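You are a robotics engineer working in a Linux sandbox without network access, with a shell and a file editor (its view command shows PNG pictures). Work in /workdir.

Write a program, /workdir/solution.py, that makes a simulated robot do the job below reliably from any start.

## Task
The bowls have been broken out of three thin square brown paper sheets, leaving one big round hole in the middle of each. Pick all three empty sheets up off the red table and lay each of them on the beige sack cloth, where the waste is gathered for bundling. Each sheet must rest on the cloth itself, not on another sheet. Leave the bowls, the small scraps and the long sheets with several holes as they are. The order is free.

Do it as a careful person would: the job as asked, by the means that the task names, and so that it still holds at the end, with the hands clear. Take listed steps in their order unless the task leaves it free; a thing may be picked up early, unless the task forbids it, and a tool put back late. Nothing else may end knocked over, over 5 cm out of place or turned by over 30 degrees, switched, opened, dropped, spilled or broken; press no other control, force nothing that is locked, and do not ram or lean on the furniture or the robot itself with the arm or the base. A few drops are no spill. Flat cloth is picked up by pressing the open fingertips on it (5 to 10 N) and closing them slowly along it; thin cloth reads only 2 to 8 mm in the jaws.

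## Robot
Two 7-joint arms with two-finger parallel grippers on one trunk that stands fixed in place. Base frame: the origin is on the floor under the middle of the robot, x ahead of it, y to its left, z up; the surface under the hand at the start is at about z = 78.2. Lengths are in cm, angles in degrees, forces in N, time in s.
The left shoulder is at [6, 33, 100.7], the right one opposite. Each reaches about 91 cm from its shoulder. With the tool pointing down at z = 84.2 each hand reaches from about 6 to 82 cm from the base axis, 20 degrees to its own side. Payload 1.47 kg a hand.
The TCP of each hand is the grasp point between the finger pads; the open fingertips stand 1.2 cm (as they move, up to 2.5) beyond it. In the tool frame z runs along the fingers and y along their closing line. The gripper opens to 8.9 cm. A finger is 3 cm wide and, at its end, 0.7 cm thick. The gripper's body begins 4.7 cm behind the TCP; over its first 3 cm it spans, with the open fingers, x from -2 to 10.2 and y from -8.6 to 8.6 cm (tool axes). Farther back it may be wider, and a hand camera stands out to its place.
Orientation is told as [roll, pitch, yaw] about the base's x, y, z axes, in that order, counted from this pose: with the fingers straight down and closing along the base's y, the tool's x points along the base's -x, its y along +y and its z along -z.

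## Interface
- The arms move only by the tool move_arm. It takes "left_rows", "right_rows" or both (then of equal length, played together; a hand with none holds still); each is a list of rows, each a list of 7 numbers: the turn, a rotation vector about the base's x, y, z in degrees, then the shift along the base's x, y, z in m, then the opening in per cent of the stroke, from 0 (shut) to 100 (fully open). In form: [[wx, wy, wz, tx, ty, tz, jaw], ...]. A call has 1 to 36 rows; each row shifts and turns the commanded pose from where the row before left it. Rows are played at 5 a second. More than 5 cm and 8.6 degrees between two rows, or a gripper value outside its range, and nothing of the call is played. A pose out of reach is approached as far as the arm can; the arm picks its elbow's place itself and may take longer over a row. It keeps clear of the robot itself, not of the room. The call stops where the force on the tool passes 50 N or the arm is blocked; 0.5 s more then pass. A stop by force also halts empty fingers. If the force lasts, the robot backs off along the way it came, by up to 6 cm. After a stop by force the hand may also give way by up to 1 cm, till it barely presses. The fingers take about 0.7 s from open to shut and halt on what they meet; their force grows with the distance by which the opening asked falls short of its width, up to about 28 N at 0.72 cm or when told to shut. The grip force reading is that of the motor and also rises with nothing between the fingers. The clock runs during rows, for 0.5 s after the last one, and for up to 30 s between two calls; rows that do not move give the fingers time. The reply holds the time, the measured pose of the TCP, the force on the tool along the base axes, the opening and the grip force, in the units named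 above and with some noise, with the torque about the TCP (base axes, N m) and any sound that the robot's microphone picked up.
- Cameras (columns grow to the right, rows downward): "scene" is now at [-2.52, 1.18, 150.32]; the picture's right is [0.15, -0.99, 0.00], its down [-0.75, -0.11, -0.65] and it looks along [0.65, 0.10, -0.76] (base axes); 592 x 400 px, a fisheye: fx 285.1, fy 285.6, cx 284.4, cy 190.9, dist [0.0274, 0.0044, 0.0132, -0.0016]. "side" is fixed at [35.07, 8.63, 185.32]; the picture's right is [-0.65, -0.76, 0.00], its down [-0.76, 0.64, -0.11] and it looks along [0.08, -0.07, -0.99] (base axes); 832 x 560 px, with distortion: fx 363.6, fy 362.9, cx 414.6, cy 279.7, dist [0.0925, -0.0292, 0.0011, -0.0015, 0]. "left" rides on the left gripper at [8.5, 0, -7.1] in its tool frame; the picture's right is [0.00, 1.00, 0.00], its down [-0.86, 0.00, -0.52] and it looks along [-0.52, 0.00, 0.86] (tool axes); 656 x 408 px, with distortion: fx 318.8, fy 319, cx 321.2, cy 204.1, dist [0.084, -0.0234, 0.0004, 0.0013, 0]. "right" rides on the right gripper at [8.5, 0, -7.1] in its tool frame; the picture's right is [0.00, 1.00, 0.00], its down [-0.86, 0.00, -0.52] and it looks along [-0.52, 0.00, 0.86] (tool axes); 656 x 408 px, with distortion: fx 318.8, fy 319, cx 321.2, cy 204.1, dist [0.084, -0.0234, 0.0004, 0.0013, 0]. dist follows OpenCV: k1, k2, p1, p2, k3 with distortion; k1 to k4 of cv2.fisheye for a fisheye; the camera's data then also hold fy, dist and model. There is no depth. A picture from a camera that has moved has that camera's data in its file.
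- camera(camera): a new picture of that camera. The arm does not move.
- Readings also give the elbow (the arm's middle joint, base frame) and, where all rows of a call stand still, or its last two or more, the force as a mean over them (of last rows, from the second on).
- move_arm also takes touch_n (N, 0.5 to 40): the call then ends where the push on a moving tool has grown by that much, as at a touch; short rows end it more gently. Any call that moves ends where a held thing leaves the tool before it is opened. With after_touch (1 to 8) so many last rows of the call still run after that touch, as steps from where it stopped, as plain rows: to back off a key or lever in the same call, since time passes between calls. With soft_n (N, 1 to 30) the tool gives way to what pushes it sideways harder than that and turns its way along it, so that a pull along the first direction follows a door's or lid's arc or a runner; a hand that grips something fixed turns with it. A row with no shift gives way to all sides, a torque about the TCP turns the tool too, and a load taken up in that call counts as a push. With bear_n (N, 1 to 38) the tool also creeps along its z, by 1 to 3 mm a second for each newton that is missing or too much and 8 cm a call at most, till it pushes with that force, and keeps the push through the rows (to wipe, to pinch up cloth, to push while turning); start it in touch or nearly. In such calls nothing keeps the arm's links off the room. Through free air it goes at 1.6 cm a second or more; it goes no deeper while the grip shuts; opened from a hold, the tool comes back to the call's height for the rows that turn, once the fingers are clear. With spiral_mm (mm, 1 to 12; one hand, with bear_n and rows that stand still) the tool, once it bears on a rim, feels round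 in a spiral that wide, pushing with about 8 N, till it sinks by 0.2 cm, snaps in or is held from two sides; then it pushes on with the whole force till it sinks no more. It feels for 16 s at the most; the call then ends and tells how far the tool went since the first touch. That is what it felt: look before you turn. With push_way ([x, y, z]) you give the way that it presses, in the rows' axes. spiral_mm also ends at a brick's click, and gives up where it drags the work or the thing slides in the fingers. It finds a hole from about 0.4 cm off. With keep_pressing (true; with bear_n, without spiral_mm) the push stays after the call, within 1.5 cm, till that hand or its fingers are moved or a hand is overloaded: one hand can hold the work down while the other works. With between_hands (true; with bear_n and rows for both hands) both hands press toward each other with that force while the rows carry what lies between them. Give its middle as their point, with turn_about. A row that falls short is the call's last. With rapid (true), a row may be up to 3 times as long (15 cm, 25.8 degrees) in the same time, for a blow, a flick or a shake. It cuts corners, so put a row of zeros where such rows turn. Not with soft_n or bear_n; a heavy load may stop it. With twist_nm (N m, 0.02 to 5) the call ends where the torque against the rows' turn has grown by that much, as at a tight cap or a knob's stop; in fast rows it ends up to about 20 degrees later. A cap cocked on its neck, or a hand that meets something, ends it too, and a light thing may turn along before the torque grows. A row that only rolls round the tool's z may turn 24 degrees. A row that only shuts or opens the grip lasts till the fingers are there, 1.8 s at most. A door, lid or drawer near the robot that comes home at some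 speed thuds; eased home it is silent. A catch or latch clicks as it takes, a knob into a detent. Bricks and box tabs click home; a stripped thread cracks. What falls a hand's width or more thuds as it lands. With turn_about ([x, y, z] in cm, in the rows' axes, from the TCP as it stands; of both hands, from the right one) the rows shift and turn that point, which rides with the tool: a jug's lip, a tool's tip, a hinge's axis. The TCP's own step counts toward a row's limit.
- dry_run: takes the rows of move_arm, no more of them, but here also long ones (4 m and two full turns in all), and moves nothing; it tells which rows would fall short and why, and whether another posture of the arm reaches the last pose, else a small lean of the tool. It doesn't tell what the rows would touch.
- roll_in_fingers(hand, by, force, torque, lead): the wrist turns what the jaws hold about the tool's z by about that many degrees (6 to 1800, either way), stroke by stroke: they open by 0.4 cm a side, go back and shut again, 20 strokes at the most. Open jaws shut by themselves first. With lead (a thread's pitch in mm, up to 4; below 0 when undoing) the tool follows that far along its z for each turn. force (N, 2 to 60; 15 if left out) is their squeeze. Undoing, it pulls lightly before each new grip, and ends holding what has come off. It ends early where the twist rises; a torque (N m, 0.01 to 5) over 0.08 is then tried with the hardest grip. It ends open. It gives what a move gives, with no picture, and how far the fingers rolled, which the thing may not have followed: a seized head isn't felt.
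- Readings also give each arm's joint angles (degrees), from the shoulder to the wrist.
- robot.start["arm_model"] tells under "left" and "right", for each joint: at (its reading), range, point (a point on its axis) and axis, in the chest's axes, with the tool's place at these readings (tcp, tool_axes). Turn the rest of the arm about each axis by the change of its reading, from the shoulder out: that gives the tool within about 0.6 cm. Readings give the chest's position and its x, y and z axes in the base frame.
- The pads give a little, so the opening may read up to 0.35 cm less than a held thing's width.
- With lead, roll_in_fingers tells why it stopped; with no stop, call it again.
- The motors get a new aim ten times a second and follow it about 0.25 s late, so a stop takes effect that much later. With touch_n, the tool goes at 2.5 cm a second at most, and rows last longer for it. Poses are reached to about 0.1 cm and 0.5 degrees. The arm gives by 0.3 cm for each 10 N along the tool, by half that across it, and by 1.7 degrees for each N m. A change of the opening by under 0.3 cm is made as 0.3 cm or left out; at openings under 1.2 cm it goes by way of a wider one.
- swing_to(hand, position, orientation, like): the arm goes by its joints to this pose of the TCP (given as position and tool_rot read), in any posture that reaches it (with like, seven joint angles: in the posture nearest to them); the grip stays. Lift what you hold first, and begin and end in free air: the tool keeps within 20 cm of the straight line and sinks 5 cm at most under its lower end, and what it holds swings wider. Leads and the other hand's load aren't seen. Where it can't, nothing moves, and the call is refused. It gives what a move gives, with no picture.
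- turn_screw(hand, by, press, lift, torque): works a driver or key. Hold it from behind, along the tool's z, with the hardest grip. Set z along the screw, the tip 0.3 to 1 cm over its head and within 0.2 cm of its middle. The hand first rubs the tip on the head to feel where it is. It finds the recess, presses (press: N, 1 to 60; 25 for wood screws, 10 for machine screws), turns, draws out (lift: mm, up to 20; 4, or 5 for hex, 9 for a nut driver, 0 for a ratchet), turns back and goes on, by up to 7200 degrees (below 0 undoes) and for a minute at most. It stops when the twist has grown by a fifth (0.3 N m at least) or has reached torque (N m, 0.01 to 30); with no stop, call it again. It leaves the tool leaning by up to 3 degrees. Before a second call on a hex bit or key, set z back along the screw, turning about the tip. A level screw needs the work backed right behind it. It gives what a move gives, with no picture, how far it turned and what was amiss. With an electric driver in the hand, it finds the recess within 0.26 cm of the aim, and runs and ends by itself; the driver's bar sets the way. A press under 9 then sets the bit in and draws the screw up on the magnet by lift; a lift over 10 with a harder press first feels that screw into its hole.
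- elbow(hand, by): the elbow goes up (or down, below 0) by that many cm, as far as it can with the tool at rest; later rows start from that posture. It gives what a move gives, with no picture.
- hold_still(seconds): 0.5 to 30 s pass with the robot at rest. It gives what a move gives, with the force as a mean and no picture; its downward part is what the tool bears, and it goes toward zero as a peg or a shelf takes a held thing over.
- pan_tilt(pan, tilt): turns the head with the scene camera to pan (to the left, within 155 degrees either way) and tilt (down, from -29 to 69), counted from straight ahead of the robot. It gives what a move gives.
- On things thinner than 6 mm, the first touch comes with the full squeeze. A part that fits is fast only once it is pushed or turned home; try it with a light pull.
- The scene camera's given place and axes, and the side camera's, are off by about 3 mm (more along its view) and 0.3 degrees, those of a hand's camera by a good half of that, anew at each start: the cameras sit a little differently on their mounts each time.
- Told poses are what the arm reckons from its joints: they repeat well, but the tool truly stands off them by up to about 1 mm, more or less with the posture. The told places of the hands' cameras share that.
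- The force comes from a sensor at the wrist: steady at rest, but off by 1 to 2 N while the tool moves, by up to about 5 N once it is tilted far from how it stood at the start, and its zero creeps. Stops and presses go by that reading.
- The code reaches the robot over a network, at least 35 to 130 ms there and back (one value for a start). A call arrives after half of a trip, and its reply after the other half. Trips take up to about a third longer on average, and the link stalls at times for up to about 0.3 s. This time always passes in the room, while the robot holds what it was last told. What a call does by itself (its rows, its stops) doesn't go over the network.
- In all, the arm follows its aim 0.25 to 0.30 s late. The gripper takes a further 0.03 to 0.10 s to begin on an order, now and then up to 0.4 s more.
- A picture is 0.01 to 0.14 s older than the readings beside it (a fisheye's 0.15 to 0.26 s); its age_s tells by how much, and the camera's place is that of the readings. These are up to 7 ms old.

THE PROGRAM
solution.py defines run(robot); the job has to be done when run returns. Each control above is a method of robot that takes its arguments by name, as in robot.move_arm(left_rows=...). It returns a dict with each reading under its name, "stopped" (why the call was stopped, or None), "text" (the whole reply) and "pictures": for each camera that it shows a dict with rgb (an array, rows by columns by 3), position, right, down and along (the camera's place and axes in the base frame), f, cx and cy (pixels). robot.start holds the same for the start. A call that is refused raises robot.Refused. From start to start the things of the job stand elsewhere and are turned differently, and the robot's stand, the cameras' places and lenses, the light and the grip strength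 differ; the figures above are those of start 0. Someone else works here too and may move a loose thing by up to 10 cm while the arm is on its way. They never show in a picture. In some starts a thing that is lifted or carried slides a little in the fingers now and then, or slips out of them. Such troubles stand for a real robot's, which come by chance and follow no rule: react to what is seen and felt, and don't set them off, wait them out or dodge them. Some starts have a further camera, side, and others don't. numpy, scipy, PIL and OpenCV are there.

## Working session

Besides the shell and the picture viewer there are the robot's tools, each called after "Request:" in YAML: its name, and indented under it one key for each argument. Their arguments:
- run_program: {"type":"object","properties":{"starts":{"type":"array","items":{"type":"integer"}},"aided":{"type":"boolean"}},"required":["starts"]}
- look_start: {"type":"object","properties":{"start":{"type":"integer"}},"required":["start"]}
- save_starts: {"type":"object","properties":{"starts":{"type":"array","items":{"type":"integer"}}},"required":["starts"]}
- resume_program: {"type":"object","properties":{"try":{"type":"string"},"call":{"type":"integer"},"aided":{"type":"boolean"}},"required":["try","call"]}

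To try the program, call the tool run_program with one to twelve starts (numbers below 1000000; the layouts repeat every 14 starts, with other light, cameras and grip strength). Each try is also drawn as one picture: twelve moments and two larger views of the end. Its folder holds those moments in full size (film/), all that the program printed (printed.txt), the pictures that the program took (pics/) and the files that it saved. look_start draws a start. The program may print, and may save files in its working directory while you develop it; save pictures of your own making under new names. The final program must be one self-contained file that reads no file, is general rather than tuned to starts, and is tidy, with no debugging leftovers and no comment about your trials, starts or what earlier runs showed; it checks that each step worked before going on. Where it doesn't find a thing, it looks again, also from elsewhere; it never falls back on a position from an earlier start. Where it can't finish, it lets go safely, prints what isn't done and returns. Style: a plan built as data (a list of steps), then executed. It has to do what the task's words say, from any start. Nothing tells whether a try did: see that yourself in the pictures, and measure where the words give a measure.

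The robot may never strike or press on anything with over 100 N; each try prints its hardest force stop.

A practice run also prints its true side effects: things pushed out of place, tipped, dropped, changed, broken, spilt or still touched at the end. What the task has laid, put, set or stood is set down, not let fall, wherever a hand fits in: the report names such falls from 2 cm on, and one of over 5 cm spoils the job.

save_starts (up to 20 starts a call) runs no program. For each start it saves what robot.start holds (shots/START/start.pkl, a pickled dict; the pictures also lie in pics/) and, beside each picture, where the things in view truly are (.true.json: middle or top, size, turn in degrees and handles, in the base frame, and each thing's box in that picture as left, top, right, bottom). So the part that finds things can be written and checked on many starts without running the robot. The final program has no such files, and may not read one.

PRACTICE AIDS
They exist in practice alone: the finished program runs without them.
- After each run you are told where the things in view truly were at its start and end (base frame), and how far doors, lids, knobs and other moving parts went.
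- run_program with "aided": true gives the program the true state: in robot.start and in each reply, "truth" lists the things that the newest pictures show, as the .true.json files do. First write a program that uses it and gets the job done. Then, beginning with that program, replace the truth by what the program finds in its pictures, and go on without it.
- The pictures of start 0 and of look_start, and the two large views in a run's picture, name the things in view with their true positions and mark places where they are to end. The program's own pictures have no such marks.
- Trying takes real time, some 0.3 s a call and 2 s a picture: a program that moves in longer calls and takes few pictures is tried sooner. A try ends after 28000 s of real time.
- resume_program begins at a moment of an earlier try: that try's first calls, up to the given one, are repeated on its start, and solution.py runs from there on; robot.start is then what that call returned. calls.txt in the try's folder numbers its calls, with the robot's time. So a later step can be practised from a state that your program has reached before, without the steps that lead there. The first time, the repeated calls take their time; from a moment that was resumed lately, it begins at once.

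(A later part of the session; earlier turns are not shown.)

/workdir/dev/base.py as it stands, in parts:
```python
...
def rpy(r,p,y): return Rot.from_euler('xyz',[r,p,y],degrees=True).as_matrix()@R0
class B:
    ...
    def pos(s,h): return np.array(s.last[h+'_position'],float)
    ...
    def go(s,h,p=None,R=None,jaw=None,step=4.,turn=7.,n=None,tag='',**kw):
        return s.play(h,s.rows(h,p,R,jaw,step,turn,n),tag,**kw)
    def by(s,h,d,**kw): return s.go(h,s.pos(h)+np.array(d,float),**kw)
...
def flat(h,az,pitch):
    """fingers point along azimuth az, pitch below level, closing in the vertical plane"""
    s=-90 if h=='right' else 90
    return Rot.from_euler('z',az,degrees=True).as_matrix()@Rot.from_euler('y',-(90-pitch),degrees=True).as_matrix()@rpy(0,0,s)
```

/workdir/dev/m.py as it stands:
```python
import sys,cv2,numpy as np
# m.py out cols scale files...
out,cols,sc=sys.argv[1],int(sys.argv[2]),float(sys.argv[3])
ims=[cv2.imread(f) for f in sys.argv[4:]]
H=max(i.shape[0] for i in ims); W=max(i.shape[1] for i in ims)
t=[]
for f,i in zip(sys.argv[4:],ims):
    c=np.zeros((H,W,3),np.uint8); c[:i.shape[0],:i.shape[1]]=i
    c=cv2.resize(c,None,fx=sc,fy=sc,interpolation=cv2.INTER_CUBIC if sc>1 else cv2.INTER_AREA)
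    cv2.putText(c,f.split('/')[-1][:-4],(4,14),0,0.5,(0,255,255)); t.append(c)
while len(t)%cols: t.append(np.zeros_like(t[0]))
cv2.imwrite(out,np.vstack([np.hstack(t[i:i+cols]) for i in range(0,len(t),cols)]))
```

Request:
run_program:
  starts: [0]

```text
start 0: the program ran to its end; ended at 12 s after 98 calls; force stops 0; side effects: none; picture: runs/003_start0/film.png
truly, at the start (base frame, cm): pressed paper sheet middle [36.5, 29.0, 78.5], turned -10.0 degrees; sack cloth middle [80.7, -20.9, 79.0], its own corners [[69.3, 10.0, 78.3], [54.2, -34.8, 78.5], [91.3, -52.5, 79.4], [107.5, -4.9, 78.8]], 94% lying open; pressed paper sheet middle [37.7, 7.7, 78.4], turned -177.0 degrees; pressed paper sheet middle [40.8, -17.6, 78.5], turned 107.0 degrees; paper offcut middle [61.3, 26.8, 78.7], turned -89.0 degrees; paper offcut middle [60.2, 32.3, 78.5], turned -90.0 degrees; paper offcut middle [64.6, 24.4, 78.5], turned -86.0 degrees; long paper trimming middle [63.6, 31.0, 79.2], its own corners [[56.8, 36.6, 79.0], [60.0, 32.0, 79.6], [71.0, 26.0, 78.5], [57.9, 37.5, 78.9]], 100% lying open; paper offcut middle [65.1, 28.7, 78.7], turned -90.0 degrees; paper offcut middle [62.4, 33.0, 78.7], turned -90.0 degrees; paper offcut middle [63.4, 32.4, 78.9], turned -89.0 degrees; paper offcut middle [62.0, 36.6, 80.9], turned -99.0 degrees; paper offcut middle [61.6, 37.9, 78.4], turned -90.0 degrees; paper offcut middle [70.4, 31.3, 80.6], turned -90.0 degrees; long paper trimming middle [74.6, 37.7, 81.6], its own corners [[73.2, 44.4, 80.7], [70.4, 33.7, 81.7], [76.2, 32.4, 82.0], [75.9, 41.2, 81.4]], 100% lying open; foil paper bowl middle [70.9, 41.2, 79.9], turned -60.0 degrees
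truly, at the end (base frame, cm): pressed paper sheet middle [36.5, 29.0, 78.5], turned -10.0 degrees; sack cloth middle [80.7, -20.9, 79.0], its own corners [[69.3, 10.0, 78.3], [54.2, -34.8, 78.5], [91.3, -52.5, 79.4], [107.5, -4.9, 78.8]], 94% lying open; pressed paper sheet middle [37.7, 7.7, 78.4], turned -177.0 degrees; pressed paper sheet middle [40.8, -17.6, 78.5], turned 107.0 degrees; kitchen scale tare button middle [34.4, 73.5, 80.1], slid to -0.0 (shut 0.0, open 0.2); kitchen scale middle [43.0, 79.0, 79.1], turned -90.0 degrees; paper offcut middle [61.3, 26.8, 78.7], turned -89.0 degrees; paper offcut middle [64.6, 24.4, 78.5], turned -86.0 degrees; paper offcut middle [65.1, 28.7, 78.7], turned -90.0 degrees; foil paper bowl middle [63.5, 67.0, 79.9], turned 132.0 degrees; paper offcut middle [60.2, 32.3, 78.5], turned -90.0 degrees; paper offcut middle [62.0, 36.6, 80.9], turned -99.0 degrees; long paper trimming middle [63.6, 31.0, 79.2], its own corners [[56.8, 36.6, 79.0], [60.0, 32.0, 79.6], [71.0, 26.0, 78.5], [57.9, 37.5, 78.9]], 100% lying open; paper offcut middle [61.6, 37.9, 78.4], turned -90.0 degrees; paper offcut middle [63.4, 32.4, 78.9], turned -89.0 degrees; paper offcut middle [62.4, 33.0, 78.7], turned -90.0 degrees
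truly, parts that move: kitchen scale tare button slides from 0 (shut) to 2 (open) mm: -0 at the start, -0 to -0 on the way, -0 at the end
last pose from here; it does with the tool turned by [-13.0, 7.0, 0.0] degrees about the base axes)
26 0 0 10 | every row is in reach
26 0 0 20 | every row is in reach
26 0 0 30 | every row is in reach
26 0 20 10 | every row is in reach
26 0 20 20 | every row is in reach
26 0 20 30 | every row is in reach
26 0 40 10 | every row is in reach
26 0 40 20 | every row is in reach
26 0 40 30 | every row is in reach
26 0 60 10 | right hand would fall short: row 1, 2 (row 1: joint 6 at its end (1 is at the shoulder); short by 2.6 cm and 8.0 degrees; another posture of the arm reaches the last pose)
26 0 60 20 | every row is in reach
26 0 60 30 | every row is in reach
26 12 0 10 | every row is in reach
26 12 0 20 | every row is in reach
26 12 0 30 | every row is in reach
26 12 20 10 | every row is in reach
26 12 20 20 | every row is in reach
26 12 20 30 | every row is in reach
26 12 40 10 | every row is in reach
26 12 40 20 | every row is in reach
26 12 40 30 | every row is in reach
26 12 60 10 | every row is in reach
26 12 60 20 | every row is in reach
26 12 60 30 | every row is in reach
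26 25 0 10 | right hand would fall short: row 1, 2 (row 1: the arm would meet the other arm; short by 2.8 cm and 5.0 degrees; no clear posture reaches the last pose from here; it does with the tool turned by [2.0, 11.0, 10.0] degrees about the base axes)
26 25 0 20 | right hand would fall short: row 1, 2 (row 1: the arm would meet the other arm; short by 3.6 cm and 6.0 degrees; no clear posture reaches the last pose from here; it does with the tool turned by [4.0, 11.0, 10.0] degrees about the base axes)
26 25 0 30 | right hand would fall short: row 1, 2 (row 1: the arm would meet the other arm; short by 3.4 cm and 5.0 degrees; no clear posture reaches the last pose from here; it does with the tool turned by [5.0, 11.0, 9.0] degrees about the base axes)
26 25 20 10 | right hand would fall short: row 2 (row 2: the arm would meet the robot's body; short by 0.6 cm and 0.0 degrees; no clear posture reaches the last pose from here; it does with the tool turned by [-5.0, 14.0, 0.0] degrees about the base axes)
26 25 20 20 | every row is in reach
26 25 20 30 | every row is in reach
26 25 40 10 | every row is in reach
26 25 40 20 | every row is in reach
26 25 40 30 | every row is in reach
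26 25 60 10 | every row is in reach
26 25 60 20 | every row is in reach
26 25 60 30 | every row is in reach
{'stopped': None, 'text': 'every row is in reach', 'every row is in reach': '', 'pictures': {}}
```

```bash
cd /workdir; head -50 runs/003_start0/printed.txt | cut -c1-230 | sed 's/right hand would fall short//; s/(1 is at the shoulder)//; s/no clear posture reaches the last pose from here/NOPOST/'
```

```text
 t 3.2 left [35.13, 54.88, 104.96] [0.0, -0.1, 0.0] F [0.0, -0.7, 0.1] T [0.1, 0.01, 0.0] w 8.87 0.1 q [54.6, -63.5, -53.3, 120.6, -47.6, 103.4, -170.6] stop None
 t 5.8 right [42.03, 0.07, 94.89] [30.1, -0.3, -60.2] F [-0.1, 0.4, -0.8] T [-0.03, -0.08, -0.04] w 3.09 0.0 q [64.7, -10.6, -21.9, 141.9, -30.0, 20.9, -52.2] stop None
21 -12 0 10 | : row 2 (row 2: the arm would meet the robot's body; short by 1.7 cm and 0.0 degrees; NOPOST; it does with the tool turned by [0.0, 30.0, 0.0] degr
21 -12 0 20 | : row 2 (row 2: the arm would meet the robot's body; short by 0.6 cm and 0.0 degrees; NOPOST; it does with the tool turned by [0.0, 15.0, 0.0] degr
21 -12 0 30 | every row is in reach
21 -12 20 10 | : row 1, 2 (row 1: the arm would meet the robot's body; short by 6.7 cm and 13.0 degrees; NOPOST; it does with the tool turned by [-11.0, 19.0, -2
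21 -12 20 20 | : row 1, 2 (row 1: the arm would meet the robot's body; short by 5.9 cm and 10.0 degrees; NOPOST; it does with the tool turned by [-5.0, 14.0, 0.0
21 -12 20 30 | : row 1, 2 (row 1: joint 4 at its end ; short by 5.5 cm and 6.0 degrees; another posture of the arm reaches the last pose)
21 -12 40 10 | : row 1, 2 (row 1: joint 4 at its end ; short by 7.2 cm and 14.0 degrees; NOPOST; it does with the tool turned by [-17.0, 14
21 -12 40 20 | : row 1, 2 (row 1: the arm would meet the robot's body; short by 6.4 cm and 10.0 degrees; NOPOST; it does with the tool turned by [-19.0, 11.0, -2
21 -12 40 30 | : row 1, 2 (row 1: the arm would meet the robot's body; short by 5.2 cm and 6.0 degrees; NOPOST; it does with the tool turned by [-19.0, 23.0, 0.0
21 -12 60 10 | : row 1, 2 (row 1: the arm would meet the robot's body; short by 9.0 cm and 21.0 degrees; NOPOST; it does with the tool turned by [3.0, 5.0, 30.0]
21 -12 60 20 | : row 1, 2 (row 1: the arm would meet the robot's body; short by 8.2 cm and 15.0 degrees; NOPOST; it does with the tool turned by [-15.0, 17.0, 20
21 -12 60 30 | : row 1, 2 (row 1: the arm would meet the robot's body; short by 6.3 cm and 10.0 degrees; NOPOST; it does with the tool turned by [-26.0, 15.0, 0.
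21 0 0 10 | : row 2 (row 2: the arm would meet the robot's body; short by 1.7 cm and 0.0 degrees; NOPOST; it does with the tool turned by [0.0, 30.0, 0.0] degree
21 0 0 20 | : row 2 (row 2: the arm would meet the robot's body; short by 0.6 cm and 0.0 degrees; NOPOST; it does with the tool turned by [0.0, 15.0, 0.0] degree
21 0 0 30 | every row is in reach
21 0 20 10 | : row 2 (row 2: the arm would meet the robot's body; short by 1.7 cm and 0.0 degrees; NOPOST; it does with the tool turned by [-10.0, 28.0, 0.0] deg
21 0 20 20 | : row 2 (row 2: the arm would meet the robot's body; short by 0.6 cm and 0.0 degrees; NOPOST; it does with the tool turned by [-5.0, 14.0, 0.0] degr
21 0 20 30 | every row is in reach
21 0 40 10 | : row 2 (row 2: the arm would meet the robot's body; short by 1.6 cm and 0.0 degrees; NOPOST; it does with the tool turned by [-10.0, 11.0, 0.0] deg
21 0 40 20 | : row 2 (row 2: the arm would meet the robot's body; short by 0.6 cm and 0.0 degrees; NOPOST; it does with the tool turned by [-10.0, 11.0, 0.0] deg
21 0 40 30 | every row is in reach
21 0 60 10 | every row is in reach
21 0 60 20 | every row is in reach
21 0 60 30 | every row is in reach
21 12 0 10 | : row 2 (row 2: the arm would meet the robot's body; short by 1.7 cm and 0.0 degrees; NOPOST; it does with the tool turned by [0.0, 30.0, 0.0] degre
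21 12 0 20 | : row 2 (row 2: the arm would meet the robot's body; short by 0.6 cm and 0.0 degrees; NOPOST; it does with the tool turned by [0.0, 15.0, 0.0] degre
21 12 0 30 | every row is in reach
21 12 20 10 | : row 2 (row 2: the arm would meet the robot's body; short by 1.7 cm and 0.0 degrees; NOPOST; it does with the tool turned by [-5.0, 14.0, 0.0] deg
21 12 20 20 | : row 2 (row 2: the arm would meet the robot's body; short by 0.6 cm and 0.0 degrees; NOPOST; it does with the tool turned by [-5.0, 14.0, 0.0] deg
21 12 20 30 | every row is in reach
21 12 40 10 | : row 2 (row 2: the arm would meet the robot's body; short by 1.6 cm and 0.0 degrees; NOPOST; it does with the tool turned by [-10.0, 11.0, 0.0] de
21 12 40 20 | : row 2 (row 2: the arm would meet the robot's body; short by 0.6 cm and 0.0 degrees; NOPOST; it does with the tool turned by [-10.0, 11.0, 0.0] de
21 12 40 30 | every row is in reach
21 12 60 10 | every row is in reach
21 12 60 20 | every row is in reach
21 12 60 30 | every row is in reach
21 25 0 10 | : row 1, 2 (row 1: the arm would meet the other arm; short by 4.2 cm and 7.0 degrees; NOPOST)
21 25 0 20 | : row 1, 2 (row 1: the arm would meet the other arm; short by 5.6 cm and 8.0 degrees; NOPOST)
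21 25 0 30 | : row 1, 2 (row 1: the arm would meet the other arm; short by 5.0 cm and 6.0 degrees; NOPOST)
21 25 20 10 | : row 1, 2 (row 1: the arm would meet the robot's body; short by 3.3 cm and 5.0 degrees; NOPOST)
21 25 20 20 | : row 1, 2 (row 1: the arm would meet the robot's body; short by 3.2 cm and 4.0 degrees; NOPOST)
21 25 20 30 | : row 1, 2 (row 1: the arm would meet the other arm; short by 3.2 cm and 3.0 degrees; NOPOST; it does with the tool turned by [14.0, 5.0, 26.0] deg
21 25 40 10 | : row 1, 2 (row 1: the arm would meet the robot's body; short by 0.6 cm and 1.0 degrees; NOPOST; it does with the tool turned by [-11.0, 19.0, 21.0
21 25 40 20 | : row 1, 2 (row 1: the arm would meet the other arm; short by 1.7 cm and 2.0 degrees; NOPOST; it does with the tool turned by [-4.0, 10.0, 10.0] de
21 25 40 30 | : row 1, 2 (row 1: the arm would meet the other arm; short by 2.1 cm and 2.0 degrees; NOPOST; it does with the tool turned by [-3.0, 12.0, 9.0] deg
21 25 60 10 | every row is in reach
21 25 60 20 | every row is in reach
21 25 60 30 | every row is in reach
```

```bash
cd /workdir; cat >> dev/base.py <<'E'
def tr(rep,tag=''):
    seen=[]
    for t in rep.get('truth',[]):
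        if 'pressed' in t['name']:
            k=(t['centre'],t.get('yaw'),t.get('tilt'),t.get('foot_top_z'))
            if k not in seen: seen.append(k)
    print('   TRUTH',tag,seen)
def look(b,c='scene',tag=''):
    rep=b.r.camera(camera=c); tr(rep,tag); return rep
E
cat > dev/e3.py <<'E'
def run(robot):
    b=B(robot)
    b.go('left',[30,58,105],rpy(0,0,0))
    h='right'
    b.go(h,[37.7,7.7,95],rpy(0,0,0),jaw=100)
    b.go(h,[37.7,7.7,81],rpy(0,0,0))
    b.by(h,[0,0,-3],step=0.3,touch_n=2,tag='table')
    look(b,'right')
    z=b.pos(h)[2]
    b.go(h,[33.5,7.7,z],step=1,tag='drag')
    look(b,'right')
    b.go(h,[31.5,7.7,z],step=1,tag='drag')
    look(b,'right')
    b.by(h,[0.5,0,0]); b.by(h,[0,0,15])
    rep=look(b,'right')
    c=[t for t in rep['truth'] if 'pressed' in t['name'] and abs(t['centre'][1]-7.7)<5][0]['centre']
    th=25; R=flat(h,0,th); d=R[:,2]
    e=np.array([c[0]-9,c[1],78.5])
    b.go(h,[35,5,95],R,jaw=35)
    b.go(h,e+[-4,0,10],R)
    b.go(h,e+[-3.5,0,0.5],R,step=2)
    look(b,'right'); look(b,'side')
    b.go(h,e+[0.3,0,0.0],R,step=1,tag='in')
    look(b,'right'); look(b,'side')
    b.go(h,None,None,jaw=16,n=2,tag='cage')
    look(b,'right')
    p=b.pos(h)
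    for a in (8,16,23):
        a=np.radians(a)
        b.go(h,p+[18*(1-np.cos(a)),0,18*np.sin(a)],R,step=1,tag='lift'); look(b,'right')
    b.go(h,None,None,jaw=0,n=1,tag='shut'); look(b,'right')
    b.by(h,[3,0,5]); look(b,'right'); look(b,'scene'); look(b,'side')
E
cat dev/base.py dev/e3.py > solution.py
```

```text
(no output)
```

Request:
run_program:
  starts: [0]
  aided: true

```text
start 0: the program ran to its end; ended at 30 s after 34 calls; force stops 0; side effects: pressed sheet is still touched; picture: runs/004_start0/film.png
truly, at the start (base frame, cm): pressed paper sheet middle [36.5, 29.0, 78.5], turned -10.0 degrees; sack cloth middle [80.7, -20.9, 79.0], its own corners [[69.3, 10.0, 78.3], [54.2, -34.8, 78.5], [91.3, -52.5, 79.4], [107.5, -4.9, 78.8]], 94% lying open; pressed paper sheet middle [37.7, 7.7, 78.4], turned -177.0 degrees; pressed paper sheet middle [40.8, -17.6, 78.5], turned 107.0 degrees; paper offcut middle [61.3, 26.8, 78.7], turned -89.0 degrees; paper offcut middle [60.2, 32.3, 78.5], turned -90.0 degrees; paper offcut middle [64.6, 24.4, 78.5], turned -86.0 degrees; long paper trimming middle [63.6, 31.0, 79.2], its own corners [[56.8, 36.6, 79.0], [60.0, 32.0, 79.6], [71.0, 26.0, 78.5], [57.9, 37.5, 78.9]], 100% lying open; paper offcut middle [65.1, 28.7, 78.7], turned -90.0 degrees; paper offcut middle [62.4, 33.0, 78.7], turned -90.0 degrees; paper offcut middle [63.4, 32.4, 78.9], turned -89.0 degrees; paper offcut middle [62.0, 36.6, 80.9], turned -99.0 degrees; paper offcut middle [61.6, 37.9, 78.4], turned -90.0 degrees; paper offcut middle [70.4, 31.3, 80.6], turned -90.0 degrees; long paper trimming middle [74.6, 37.7, 81.6], its own corners [[73.2, 44.4, 80.7], [70.4, 33.7, 81.7], [76.2, 32.4, 82.0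], [75.9, 41.2, 81.4]], 100% lying open; foil paper bowl middle [70.9, 41.2, 79.9], turned -60.0 degrees
truly, at the end (base frame, cm): pressed paper sheet middle [36.5, 29.0, 78.5], turned -10.0 degrees; sack cloth middle [80.7, -20.9, 79.0], its own corners [[69.3, 10.0, 78.3], [54.2, -34.8, 78.5], [91.3, -52.5, 79.4], [107.5, -4.9, 78.8]], 94% lying open; pressed paper sheet middle [39.2, 7.8, 86.8], turned -177.0 degrees; pressed paper sheet middle [40.8, -17.6, 78.5], turned 107.0 degrees; kitchen scale tare button middle [34.4, 73.5, 80.1], slid to -0.0 (shut 0.0, open 0.2); kitchen scale middle [43.0, 79.0, 79.1], turned -90.0 degrees; paper offcut middle [61.3, 26.8, 78.7], turned -89.0 degrees; paper offcut middle [64.6, 24.4, 78.5], turned -86.0 degrees; paper offcut middle [60.2, 32.3, 78.5], turned -90.0 degrees; paper offcut middle [65.1, 28.7, 78.7], turned -90.0 degrees; long paper trimming middle [63.6, 31.0, 79.2], its own corners [[56.8, 36.6, 79.0], [60.0, 32.0, 79.6], [71.0, 26.0, 78.5], [57.9, 37.5, 78.9]], 100% lying open; paper offcut middle [62.4, 33.0, 78.7], turned -90.0 degrees; paper offcut middle [63.4, 32.4, 78.9], turned -89.0 degrees; foil paper bowl middle [63.5, 67.0, 79.9], turned 132.0 degrees; paper offcut middle [62.0, 36.6, 80.9], turned -99.0 degrees
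truly, parts that move: kitchen scale tare button slides from 0 (shut) to 2 (open) mm: -0 at the start, -0 to -0 on the way, -0 at the end
29.0, 78.5], -10.0, 0, [78.2, 78.7]), ([35.1, 7.8, 78.4], -176.0, 0, [78.2, 78.7]), ([40.8, -17.6, 78.5], 107.0, 0, [78.2, 78.7])]
   TRUTH  [([36.5, 29.0, 78.5], -10.0, 0, [78.2, 78.7]), ([35.1, 7.8, 78.4], -176.0, 0, [78.2, 78.7]), ([40.8, -17.6, 78.5], 107.0, 0, [78.2, 78.7])]
cage t 23.5 right [26.35, 7.78, 78.58] [65.2, 0.3, -90.1] F [0.0, 0.4, -1.7] T [-0.02, -0.25, -0.06] w 1.39 0.0 q [94.9, 27.4, -6.6, 131.5, -79.9, 63.9, 66.5] stop None
   TRUTH  [([36.5, 29.0, 78.5], -10.0, 0, [78.2, 78.7]), ([35.1, 7.8, 78.4], -176.0, 0, [78.2, 78.7]), ([40.8, -17.6, 78.5], 107.0, 0, [78.2, 78.7])]
lift t 24.8 right [26.54, 7.8, 81.13] [64.7, -0.2, -90.0] F [-0.1, 0.4, -1.6] T [-0.02, -0.23, -0.05] w 1.39 0.1 q [94.4, 22.7, -6.4, 132.9, -78.9, 64.4, 62.4] stop None
   TRUTH  [([36.5, 29.0, 78.5], -10.0, 0, [78.2, 78.7]), ([35.3, 7.8, 79.5], -177.0, 7, [78.1, 81.0]), ([40.8, -17.6, 78.5], 107.0, 0, [78.2, 78.7])]
lift t 26.0 right [27.02, 7.69, 83.51] [65.2, -0.1, -90.0] F [0.0, 0.3, -1.9] T [-0.02, -0.27, -0.05] w 1.39 0.0 q [94.0, 18.9, -6.5, 134.0, -78.7, 65.4, 59.9] stop None
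   TRUTH  [([36.5, 29.0, 78.5], -10.0, 0, [78.2, 78.7]), ([35.8, 7.7, 80.7], -176.0, 15, [78.0, 83.3]), ([40.8, -17.6, 78.5], 107.0, 0, [78.2, 78.7])]
lift t 27.3 right [27.82, 7.84, 85.6] [65.2, -0.1, -90.0] F [-0.2, 0.2, -2.0] T [0.0, -0.28, -0.03] w 1.39 0.0 q [93.2, 15.7, -6.7, 134.4, -78.6, 65.6, 56.8] stop None
   TRUTH  [([36.5, 29.0, 78.5], -10.0, 0, [78.2, 78.7]), ([36.3, 7.8, 81.7], -177.0, 22, [78.0, 85.4]), ([40.8, -17.6, 78.5], 107.0, 0, [78.2, 78.7])]
shut t 28.3 right [27.83, 7.85, 85.7] [65.4, 0.2, -90.0] F [-0.3, -0.1, -0.4] T [-0.09, -0.61, -0.09] w 0.14 23.7 q [93.2, 15.6, -6.7, 134.5, -78.8, 65.7, 57.1] stop None
   TRUTH  [([36.5, 29.0, 78.5], -10.0, 0, [78.2, 78.7]), ([36.4, 7.8, 82.1], -177.0, 24, [77.9, 86.2]), ([40.8, -17.6, 78.5], 107.0, 0, [78.2, 78.7])]
 t 29.4 right [30.78, 7.83, 90.61] [64.8, 0.3, -90.0] F [0.0, 0.0, -1.8] T [-0.01, -0.26, -0.02] w 0.14 23.3 q [90.1, 8.2, -8.1, 134.9, -79.5, 64.5, 49.2] stop None
   TRUTH  [([36.5, 29.0, 78.5], -10.0, 0, [78.2, 78.7]), ([39.2, 7.8, 86.8], -177.0, 26, [82.4, 91.2]), ([40.8, -17.6, 78.5], 107.0, 0, [78.2, 78.7])]
   TRUTH  [([36.5, 29.0, 78.5], -10.0, 0, [78.2, 78.7]), ([39.2, 7.8, 86.8], -177.0, 25, [82.4, 91.2]), ([40.8, -17.6, 78.5], 107.0, 0, [78.2, 78.7])]
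   TRUTH  [([36.5, 29.0, 78.5], -10.0, 0, [78.2, 78.7]), ([39.2, 7.8, 86.8], -177.0, 25, [82.4, 91.2]), ([40.8, -17.6, 78.5], 107.0, 0, [78.2, 78.7])]
```

```bash
cd /workdir; head -22 runs/004_start0/printed.txt | cut -c1-200;  P=runs/004_start0/pics; ls $P/*.png | tr '\n' ' '; python3 dev/m.py dev/t.png 4 0.7 $(ls $P/*right.png | tail -n +2) $(ls $P/*scene.png | tail -1)
```

```text
 t 2.8 left [29.91, 57.93, 105.0] [-0.2, -0.3, 0.1] F [0.1, -0.1, 0.0] T [0.02, 0.01, 0.0] w 8.87 0.1 q [52.0, -75.0, -48.8, 122.2, -52.4, 113.3, -172.0] stop None
 t 5.2 right [37.76, 7.7, 94.92] [-0.1, 0.0, -0.1] F [0.5, 0.3, -0.7] T [-0.05, 0.06, 0.0] w 8.87 0.0 q [93.6, 13.5, -45.1, 107.7, 10.6, 63.2, -135.4] stop None
 t 6.6 right [37.72, 7.66, 81.08] [0.0, 0.0, -0.1] F [-0.1, -0.6, 0.5] T [0.09, -0.03, 0.0] w 8.87 0.1 q [88.5, 26.5, -38.6, 116.5, 23.3, 44.7, -144.0] stop None
table t 8.6 right [37.67, 7.74, 79.44] [0.0, 0.0, 0.0] F [0.4, 0.2, 0.7] T [-0.04, 0.03, 0.01] w 8.87 0.6 q [86.9, 28.3, -36.6, 116.6, 24.7, 42.7, -145.0] stop stopped in row 7 (right hand): the force
   TRUTH  [([36.5, 29.0, 78.5], -10.0, 0, [78.2, 78.7]), ([37.7, 7.7, 78.4], -177.0, 0, [78.2, 78.7]), ([40.8, -17.6, 78.5], 107.0, 0, [78.2, 78.7])]
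drag t 10.3 right [33.6, 7.76, 79.53] [0.1, 0.0, 0.0] F [1.1, 0.1, 2.3] T [-0.01, 0.08, -0.01] w 8.87 0.2 q [91.7, 23.8, -36.7, 122.6, 22.1, 40.0, -139.8] stop None
   TRUTH  [([36.5, 29.0, 78.5], -10.0, 0, [78.2, 78.7]), ([36.9, 7.8, 78.4], -177.0, 0, [78.2, 78.7]), ([40.8, -17.6, 78.5], 107.0, 0, [78.2, 78.7])]
drag t 11.6 right [31.5, 7.68, 79.53] [0.0, 0.0, 0.0] F [1.8, 0.1, 4.2] T [-0.02, 0.07, 0.0] w 8.87 0.4 q [94.1, 21.7, -36.6, 125.3, 20.7, 38.8, -136.8] stop None
   TRUTH  [([36.5, 29.0, 78.5], -10.0, 0, [78.2, 78.7]), ([34.9, 7.7, 78.4], -177.0, 0, [78.2, 78.7]), ([40.8, -17.6, 78.5], 107.0, 0, [78.2, 78.7])]
 t 12.4 right [31.76, 7.71, 79.53] [0.1, 0.2, 0.1] F [-1.5, -0.5, 5.9] T [-0.05, 0.12, 0.0] w 8.87 0.1 q [93.4, 22.0, -36.3, 124.8, 21.0, 39.1, -137.5] stop None
 t 13.8 right [31.93, 7.54, 94.34] [0.1, 0.0, 0.0] F [0.3, 0.1, 0.3] T [-0.01, 0.03, -0.01] w 8.87 0.1 q [99.7, 4.8, -43.3, 116.8, 3.8, 59.7, -125.5] stop None
   TRUTH  [([36.5, 29.0, 78.5], -10.0, 0, [78.2, 78.7]), ([35.1, 7.8, 78.4], -176.0, 0, [78.2, 78.7]), ([40.8, -17.6, 78.5], 107.0, 0, [78.2, 78.7])]
 t 17.6 right [35.0, 5.06, 95.04] [64.7, 0.1, -89.9] F [-0.1, 0.1, -1.6] T [-0.01, -0.23, -0.01] w 3.09 0.1 q [87.6, -1.2, -12.8, 138.5, -82.7, 61.8, 42.1] stop None
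 t 19.0 right [22.08, 7.76, 88.36] [65.3, 0.0, -89.9] F [-0.5, 0.5, -1.6] T [-0.02, -0.26, -0.07] w 3.09 0.0 q [96.5, 11.4, -0.7, 134.7, -71.0, 72.7, 54.4] stop None
 t 20.6 right [22.65, 7.89, 79.0] [64.8, -0.3, -90.2] F [-0.1, 0.1, -2.3] T [-0.01, -0.32, -0.02] w 3.09 0.0 q [98.1, 26.7, -4.1, 131.1, -74.8, 66.9, 65.3] stop None
   TRUTH  [([36.5, 29.0, 78.5], -10.0, 0, [78.2, 78.7]), ([35.1, 7.8, 78.4], -176.0, 0, [78.2, 78.7]), ([40.8, -17.6, 78.5], 107.0, 0, [78.2, 78.7])]
   TRUTH  [([36.5, 29.0, 78.5], -10.0, 0, [78.2, 78.7]), ([35.1, 7.8, 78.4], -176.0, 0, [78.2, 78.7]), ([40.8, -17.6, 78.5], 107.0, 0, [78.2, 78.7])]
in t 22.2 right [26.36, 7.81, 78.6] [65.2, 0.2, -90.2] F [-0.3, 0.4, -1.6] T [-0.02, -0.25, -0.06] w 3.09 0.1 q [94.9, 27.4, -6.6, 131.4, -79.9, 63.9, 66.4] stop None
   TRUTH  [([36.5, 29.0, 78.5], -10.0, 0, [78.2, 78.7]), ([35.1, 7.8, 78.4], -176.0, 0, [78.2, 78.7]), ([40.8, -17.6, 78.5], 107.0, 0, [78.2, 78.7])]
   TRUTH  [([36.5, 29.0, 78.5], -10.0, 0, [78.2, 78.7]), ([35.1, 7.8, 78.4], -176.0, 0, [78.2, 78.7]), ([40.8, -17.6, 78.5], 107.0, 0, [78.2, 78.7])]
cage t 23.5 right [26.35, 7.78, 78.58] [65.2, 0.3, -90.1] F [0.0, 0.4, -1.7] T [-0.02, -0.25, -0.06] w 1.39 0.0 q [94.9, 27.4, -6.6, 131.5, -79.9, 63.9, 66.5] stop None
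   TRUTH  [([36.5, 29.0, 78.5], -10.0, 0, [78.2, 78.7]), ([35.1, 7.8, 78.4], -176.0, 0, [78.2, 78.7]), ([40.8, -17.6, 78.5], 107.0, 0, [78.2, 78.7])]
runs/004_start0/pics/000_left.png runs/004_start0/pics/000_right.png runs/004_start0/pics/000_scene.png runs/004_start0/pics/000_side.png runs/004_start0/pics/006_right.png runs/004_start0/pics/009_right.png runs/004_start0/pics/011_right.png runs/004_start0/pics/014_right.png runs/004_start0/pics/019_right.png runs/004_start0/pics/020_side.png runs/004_start0/pics/022_right.png runs/004_start0/pics/023_side.png runs/004_start0/pics/026_right.png runs/004_start0/pics/028_right.png runs/004_start0/pics/030_right.png runs/004_start0/pics/032_right.png runs/004_start0/pics/034_right.png runs/004_start0/pics/037_right.png runs/004_start0/pics/038_scene.png runs/004_start0/pics/039_side.png 
```

View /workdir/dev/t.png

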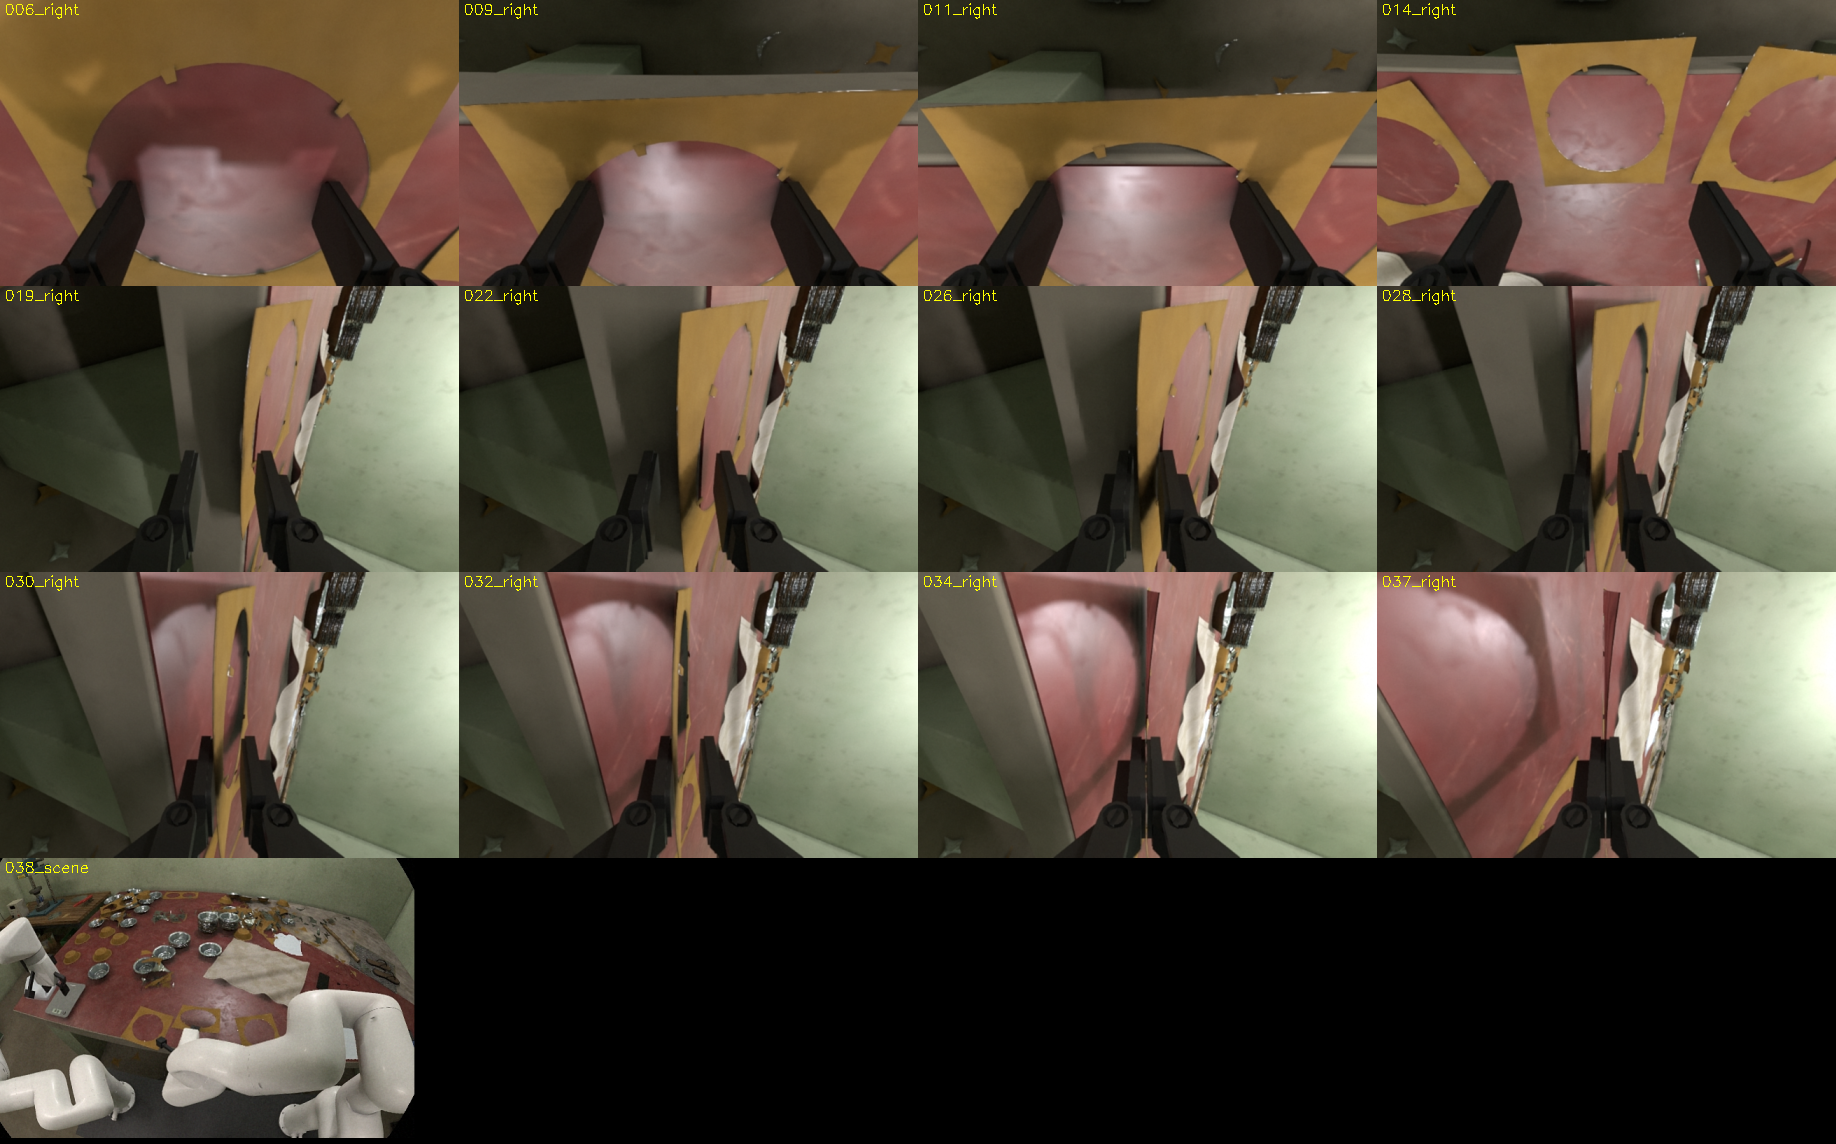

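```bash
cd /workdir; cat > dev/e4.py <<'E'
def run(robot):
    b=B(robot); h='right'; b.jaw[h]=0
    az=-22; a=np.radians(az); u=np.array([np.cos(a),np.sin(a),0]); v=np.array([-u[1],u[0],0])
    C=np.array([80.7,-20.9,78.2])
    c=C+10.2*u-11.5*v
    far=c+8.9*u
    D=17.6
    def tcp(far,alpha): 
        al=np.radians(alpha); return far-D*np.cos(al)*u+[0,0,D*np.sin(al)]
    b.go(h,[45,0,90],flat(h,-10,15)); look(b,'scene')
    b.go(h,tcp(far+[0,0,6],20),flat(h,az,20)); look(b,'scene'); look(b,'side')
    b.go(h,tcp(far+[0,0,-0.5],20),flat(h,az,20),step=0.3,touch_n=1.0,tag='touch'); look(b,'scene'); look(b,'right')
    b.go(h,jaw=16,n=2,tag='cage'); look(b,'scene')
    b.go(h,tcp(far+[0,0,1],16),flat(h,az,38),jaw=30,step=1,turn=4,tag='pitch'); look(b,'scene'); look(b,'right')
    b.go(h,tcp(far+[0,0,1],0),flat(h,az,38),jaw=30,step=0.3,touch_n=1.5,tag='down'); look(b,'scene'); look(b,'right')
    b.by(h,[0,0,0.3])
    for i in range(4):
        b.by(h,-1.2*u,step=0.4,tag='back'); look(b,'right')
    b.by(h,[-3,0,10]); look(b,'scene'); look(b,'side')
E
cat dev/base.py dev/e4.py > solution.py; tail -3 runs/004_start0/calls.txt
```

```text
32 29.5 s camera
33 29.5 s camera
34 29.6 s camera
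```

Request:
resume_program:
  try: "004_start0"
  call: 31
  aided: true

```text
start 0: the program ran to its end; ended at 51 s after 28 calls; force stops 0; side effects: none; picture: runs/005_start0/film.png
truly, at the start (base frame, cm): pressed paper sheet middle [36.5, 29.0, 78.5], turned -10.0 degrees; sack cloth middle [80.7, -20.9, 79.0], its own corners [[69.3, 10.0, 78.3], [54.2, -34.8, 78.5], [91.3, -52.5, 79.4], [107.5, -4.9, 78.8]], 94% lying open; pressed paper sheet middle [37.7, 7.7, 78.4], turned -177.0 degrees; pressed paper sheet middle [40.8, -17.6, 78.5], turned 107.0 degrees; paper offcut middle [61.3, 26.8, 78.7], turned -89.0 degrees; paper offcut middle [60.2, 32.3, 78.5], turned -90.0 degrees; paper offcut middle [64.6, 24.4, 78.5], turned -86.0 degrees; long paper trimming middle [63.6, 31.0, 79.2], its own corners [[56.8, 36.6, 79.0], [60.0, 32.0, 79.6], [71.0, 26.0, 78.5], [57.9, 37.5, 78.9]], 100% lying open; paper offcut middle [65.1, 28.7, 78.7], turned -90.0 degrees; paper offcut middle [62.4, 33.0, 78.7], turned -90.0 degrees; paper offcut middle [63.4, 32.4, 78.9], turned -89.0 degrees; paper offcut middle [62.0, 36.6, 80.9], turned -99.0 degrees; paper offcut middle [61.6, 37.9, 78.4], turned -90.0 degrees; paper offcut middle [70.4, 31.3, 80.6], turned -90.0 degrees; long paper trimming middle [74.6, 37.7, 81.6], its own corners [[73.2, 44.4, 80.7], [70.4, 33.7, 81.7], [76.2, 32.4, 82.0], [75.9, 41.2, 81.4]], 100% lying open; foil paper bowl middle [70.9, 41.2, 79.9], turned -60.0 degrees
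truly, at the end (base frame, cm): pressed paper sheet middle [36.5, 29.0, 78.5], turned -10.0 degrees; sack cloth middle [80.6, -20.9, 78.9], its own corners [[69.3, 10.0, 78.3], [53.8, -35.2, 78.5], [91.2, -52.5, 78.8], [107.6, -4.8, 78.8]], 95% lying open; pressed paper sheet middle [87.3, -36.2, 79.8], turned 163.0 degrees; pressed paper sheet middle [40.8, -17.6, 78.5], turned 107.0 degrees; kitchen scale tare button middle [34.4, 73.5, 80.1], slid to -0.0 (shut 0.0, open 0.2); mobile phone middle [76.7, -57.8, 78.6], turned -114.0 degrees; kitchen scale middle [43.0, 79.0, 79.1], turned -90.0 degrees; earphone plug middle [83.1, -62.0, 78.6], turned -114.0 degrees; earphone cord middle [75.7, -67.5, 78.3]; earbud middle [77.3, -68.7, 78.8], turned -95.0 degrees; wide flat bag middle [108.1, -42.2, 78.3], its own corners [[101.1, -34.7, 78.4], [98.8, -50.0, 78.3], [116.8, -53.5, 78.5], [117.9, -36.8, 78.4]], 100% lying open; foil paper bowl middle [63.5, 67.0, 79.9], turned 132.0 degrees; foil paper bowl middle [89.1, 8.6, 79.9], turned -80.0 degrees
truly, parts that move: kitchen scale tare button slides from 0 (shut) to 2 (open) mm: -0 at the start, -0 to -0 on the way, -0 at the end
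 -0.5, -0.3] T [-0.04, -0.14, 0.01] w 2.69 0.0 q [31.9, 53.5, -44.5, 90.4, -81.5, -5.1, 31.8] stop stopped in row 11 (right hand): the force on the tool changed by as much as was asked; the commanded pose now lies on the row's line, as far along as the tool got
   TRUTH  [([36.5, 29.0, 78.5], -10.0, 0, [78.2, 78.7]), ([87.3, -36.2, 79.6], 162.0, 2, [79.0, 80.2]), ([40.8, -17.6, 78.5], 107.0, 0, [78.2, 78.7])]
   TRUTH  [([36.5, 29.0, 78.5], -10.0, 0, [78.2, 78.7]), ([87.3, -36.2, 79.6], 162.0, 2, [79.0, 80.2]), ([40.8, -17.6, 78.5], 107.0, 0, [78.2, 78.7])]
 t 43.5 right [78.07, -32.28, 81.67] [51.8, -0.1, -111.9] F [-0.2, -0.3, -1.2] T [-0.03, -0.17, 0.03] w 2.69 0.1 q [31.7, 52.8, -43.7, 90.9, -81.0, -4.5, 30.6] stop None
back t 44.9 right [77.0, -31.84, 81.71] [51.8, -0.2, -111.8] F [0.0, 0.2, -1.1] T [-0.06, -0.14, -0.03] w 2.69 0.0 q [35.9, 53.8, -48.7, 92.1, -85.3, -7.0, 38.0] stop None
   TRUTH  [([36.5, 29.0, 78.5], -10.0, 0, [78.2, 78.7]), ([87.3, -36.2, 79.7], 163.0, 3, [79.0, 80.4]), ([40.8, -17.6, 78.5], 107.0, 0, [78.2, 78.7])]
back t 46.4 right [75.9, -31.38, 81.82] [51.8, -0.2, -111.8] F [-0.2, -0.1, -0.9] T [-0.03, -0.12, 0.01] w 2.69 0.1 q [40.3, 55.8, -54.4, 92.1, -93.1, -10.2, 49.7] stop None
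   TRUTH  [([36.5, 29.0, 78.5], -10.0, 0, [78.2, 78.7]), ([87.3, -36.2, 79.8], 163.0, 3, [79.0, 80.6]), ([40.8, -17.6, 78.5], 107.0, 0, [78.2, 78.7])]
back t 47.9 right [74.75, -30.92, 81.76] [51.8, -0.1, -111.9] F [-0.4, 0.0, -0.8] T [-0.04, -0.13, 0.0] w 2.69 0.2 q [39.2, 51.6, -49.4, 93.7, -103.0, -5.8, 56.0] stop None
   TRUTH  [([36.5, 29.0, 78.5], -10.0, 0, [78.2, 78.7]), ([87.3, -36.2, 79.8], 163.0, 3, [79.0, 80.6]), ([40.8, -17.6, 78.5], 107.0, 0, [78.2, 78.7])]
back t 49.3 right [73.61, -30.5, 81.71] [51.8, -0.2, -111.9] F [0.0, -0.2, -1.1] T [-0.02, -0.13, 0.02] w 2.69 0.1 q [39.2, 48.5, -46.7, 96.3, -107.9, -2.8, 58.8] stop None
   TRUTH  [([36.5, 29.0, 78.5], -10.0, 0, [78.2, 78.7]), ([87.3, -36.2, 79.8], 163.0, 3, [79.0, 80.6]), ([40.8, -17.6, 78.5], 107.0, 0, [78.2, 78.7])]
 t 50.6 right [70.64, -30.46, 91.7] [51.8, 0.0, -111.7] F [0.0, -0.1, -1.5] T [-0.05, -0.17, 0.0] w 2.69 0.0 q [58.7, 54.3, -78.5, 99.6, -104.4, -25.2, 64.9] stop None
   TRUTH  [([36.5, 29.0, 78.5], -10.0, 0, [78.2, 78.7]), ([87.3, -36.2, 79.8], 163.0, 3, [79.0, 80.6]), ([40.8, -17.6, 78.5], 107.0, 0, [78.2, 78.7])]
   TRUTH  [([36.5, 29.0, 78.5], -10.0, 0, [78.2, 78.7]), ([87.3, -36.2, 79.8], 163.0, 3, [79.0, 80.6]), ([40.8, -17.6, 78.5], 107.0, 0, [78.2, 78.7])]
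```

```bash
cd /workdir; head -20 runs/005_start0/printed.txt | cut -c1-200;  P=runs/005_start0/pics; python3 dev/m.py dev/t.png 3 1 $(ls $P/*scene.png | tail -n 7 | sed -n '1p;2p;3p;6p;7p') $(ls $P/*side.png | tail -1)
```

```text
 t 31.0 right [45.06, 0.02, 90.05] [75.1, 0.0, -99.8] F [-0.3, -0.3, -1.8] T [-0.03, -0.28, 0.04] w 0.14 23.8 q [83.5, 15.1, -21.2, 134.4, -94.2, 63.7, 58.1] stop None
   TRUTH  [([36.5, 29.0, 78.5], -10.0, 0, [78.2, 78.7]), ([54.0, -1.6, 87.8], 173.0, 15, [85.0, 90.5]), ([40.8, -17.6, 78.5], 107.0, 0, [78.2, 78.7])]
 t 34.0 right [78.78, -32.45, 90.09] [70.0, -0.1, -112.1] F [-0.2, 0.2, -1.5] T [-0.08, -0.22, -0.01] w 0.14 23.8 q [33.9, 42.4, -37.8, 93.7, -124.5, 16.7, 68.3] stop None
   TRUTH  [([36.5, 29.0, 78.5], -10.0, 0, [78.2, 78.7]), ([86.9, -35.9, 87.0], 161.0, 20, [83.4, 90.5]), ([40.8, -17.6, 78.5], 107.0, 0, [78.2, 78.7])]
   TRUTH  [([36.5, 29.0, 78.5], -10.0, 0, [78.2, 78.7]), ([86.8, -35.9, 87.0], 161.0, 20, [83.5, 90.5]), ([40.8, -17.6, 78.5], 107.0, 0, [78.2, 78.7])]
touch t 36.4 right [78.8, -32.53, 88.3] [70.0, -0.2, -112.2] F [-0.3, 0.0, -1.8] T [-0.09, -0.26, 0.0] w 0.14 23.8 q [32.9, 44.0, -36.2, 93.5, -126.1, 18.4, 70.5] stop stopped in row 8 (right hand): t
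   TRUTH  [([36.5, 29.0, 78.5], -10.0, 0, [78.2, 78.7]), ([86.9, -35.9, 85.2], 161.0, 20, [81.7, 88.7]), ([40.8, -17.6, 78.5], 107.0, 0, [78.2, 78.7])]
   TRUTH  [([36.5, 29.0, 78.5], -10.0, 0, [78.2, 78.7]), ([86.9, -35.9, 85.2], 161.0, 20, [81.7, 88.8]), ([40.8, -17.6, 78.5], 107.0, 0, [78.2, 78.7])]
cage t 37.8 right [78.8, -32.52, 88.3] [70.0, -0.2, -112.2] F [-0.3, -0.1, -1.7] T [-0.08, -0.25, 0.02] w 1.39 0.0 q [32.9, 44.0, -36.2, 93.5, -126.1, 18.4, 70.5] stop None
   TRUTH  [([36.5, 29.0, 78.5], -10.0, 0, [78.2, 78.7]), ([87.0, -36.0, 83.2], 161.0, 29, [78.1, 88.3]), ([40.8, -17.6, 78.5], 107.0, 0, [78.2, 78.7])]
pitch t 39.6 right [78.36, -32.37, 84.06] [52.2, 0.1, -111.8] F [-0.1, -0.6, -1.0] T [0.01, -0.12, 0.04] w 2.69 0.1 q [29.2, 48.2, -39.6, 92.5, -77.7, -1.8, 23.1] stop None
   TRUTH  [([36.5, 29.0, 78.5], -10.0, 0, [78.2, 78.7]), ([87.1, -36.0, 80.7], 162.0, 10, [78.9, 82.5]), ([40.8, -17.6, 78.5], 107.0, 0, [78.2, 78.7])]
   TRUTH  [([36.5, 29.0, 78.5], -10.0, 0, [78.2, 78.7]), ([87.2, -36.1, 80.7], 162.0, 9, [78.9, 82.4]), ([40.8, -17.6, 78.5], 107.0, 0, [78.2, 78.7])]
down t 42.6 right [78.11, -32.38, 81.47] [51.9, -0.2, -111.9] F [0.0, -0.5, -0.3] T [-0.04, -0.14, 0.01] w 2.69 0.0 q [31.9, 53.5, -44.5, 90.4, -81.5, -5.1, 31.8] stop stopped in row 11 (right hand): 
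   TRUTH  [([36.5, 29.0, 78.5], -10.0, 0, [78.2, 78.7]), ([87.3, -36.2, 79.6], 162.0, 2, [79.0, 80.2]), ([40.8, -17.6, 78.5], 107.0, 0, [78.2, 78.7])]
   TRUTH  [([36.5, 29.0, 78.5], -10.0, 0, [78.2, 78.7]), ([87.3, -36.2, 79.6], 162.0, 2, [79.0, 80.2]), ([40.8, -17.6, 78.5], 107.0, 0, [78.2, 78.7])]
 t 43.5 right [78.07, -32.28, 81.67] [51.8, -0.1, -111.9] F [-0.2, -0.3, -1.2] T [-0.03, -0.17, 0.03] w 2.69 0.1 q [31.7, 52.8, -43.7, 90.9, -81.0, -4.5, 30.6] stop None
back t 44.9 right [77.0, -31.84, 81.71] [51.8, -0.2, -111.8] F [0.0, 0.2, -1.1] T [-0.06, -0.14, -0.03] w 2.69 0.0 q [35.9, 53.8, -48.7, 92.1, -85.3, -7.0, 38.0] stop None
   TRUTH  [([36.5, 29.0, 78.5], -10.0, 0, [78.2, 78.7]), ([87.3, -36.2, 79.7], 163.0, 3, [79.0, 80.4]), ([40.8, -17.6, 78.5], 107.0, 0, [78.2, 78.7])]
back t 46.4 right [75.9, -31.38, 81.82] [51.8, -0.2, -111.8] F [-0.2, -0.1, -0.9] T [-0.03, -0.12, 0.01] w 2.69 0.1 q [40.3, 55.8, -54.4, 92.1, -93.1, -10.2, 49.7] stop None
```

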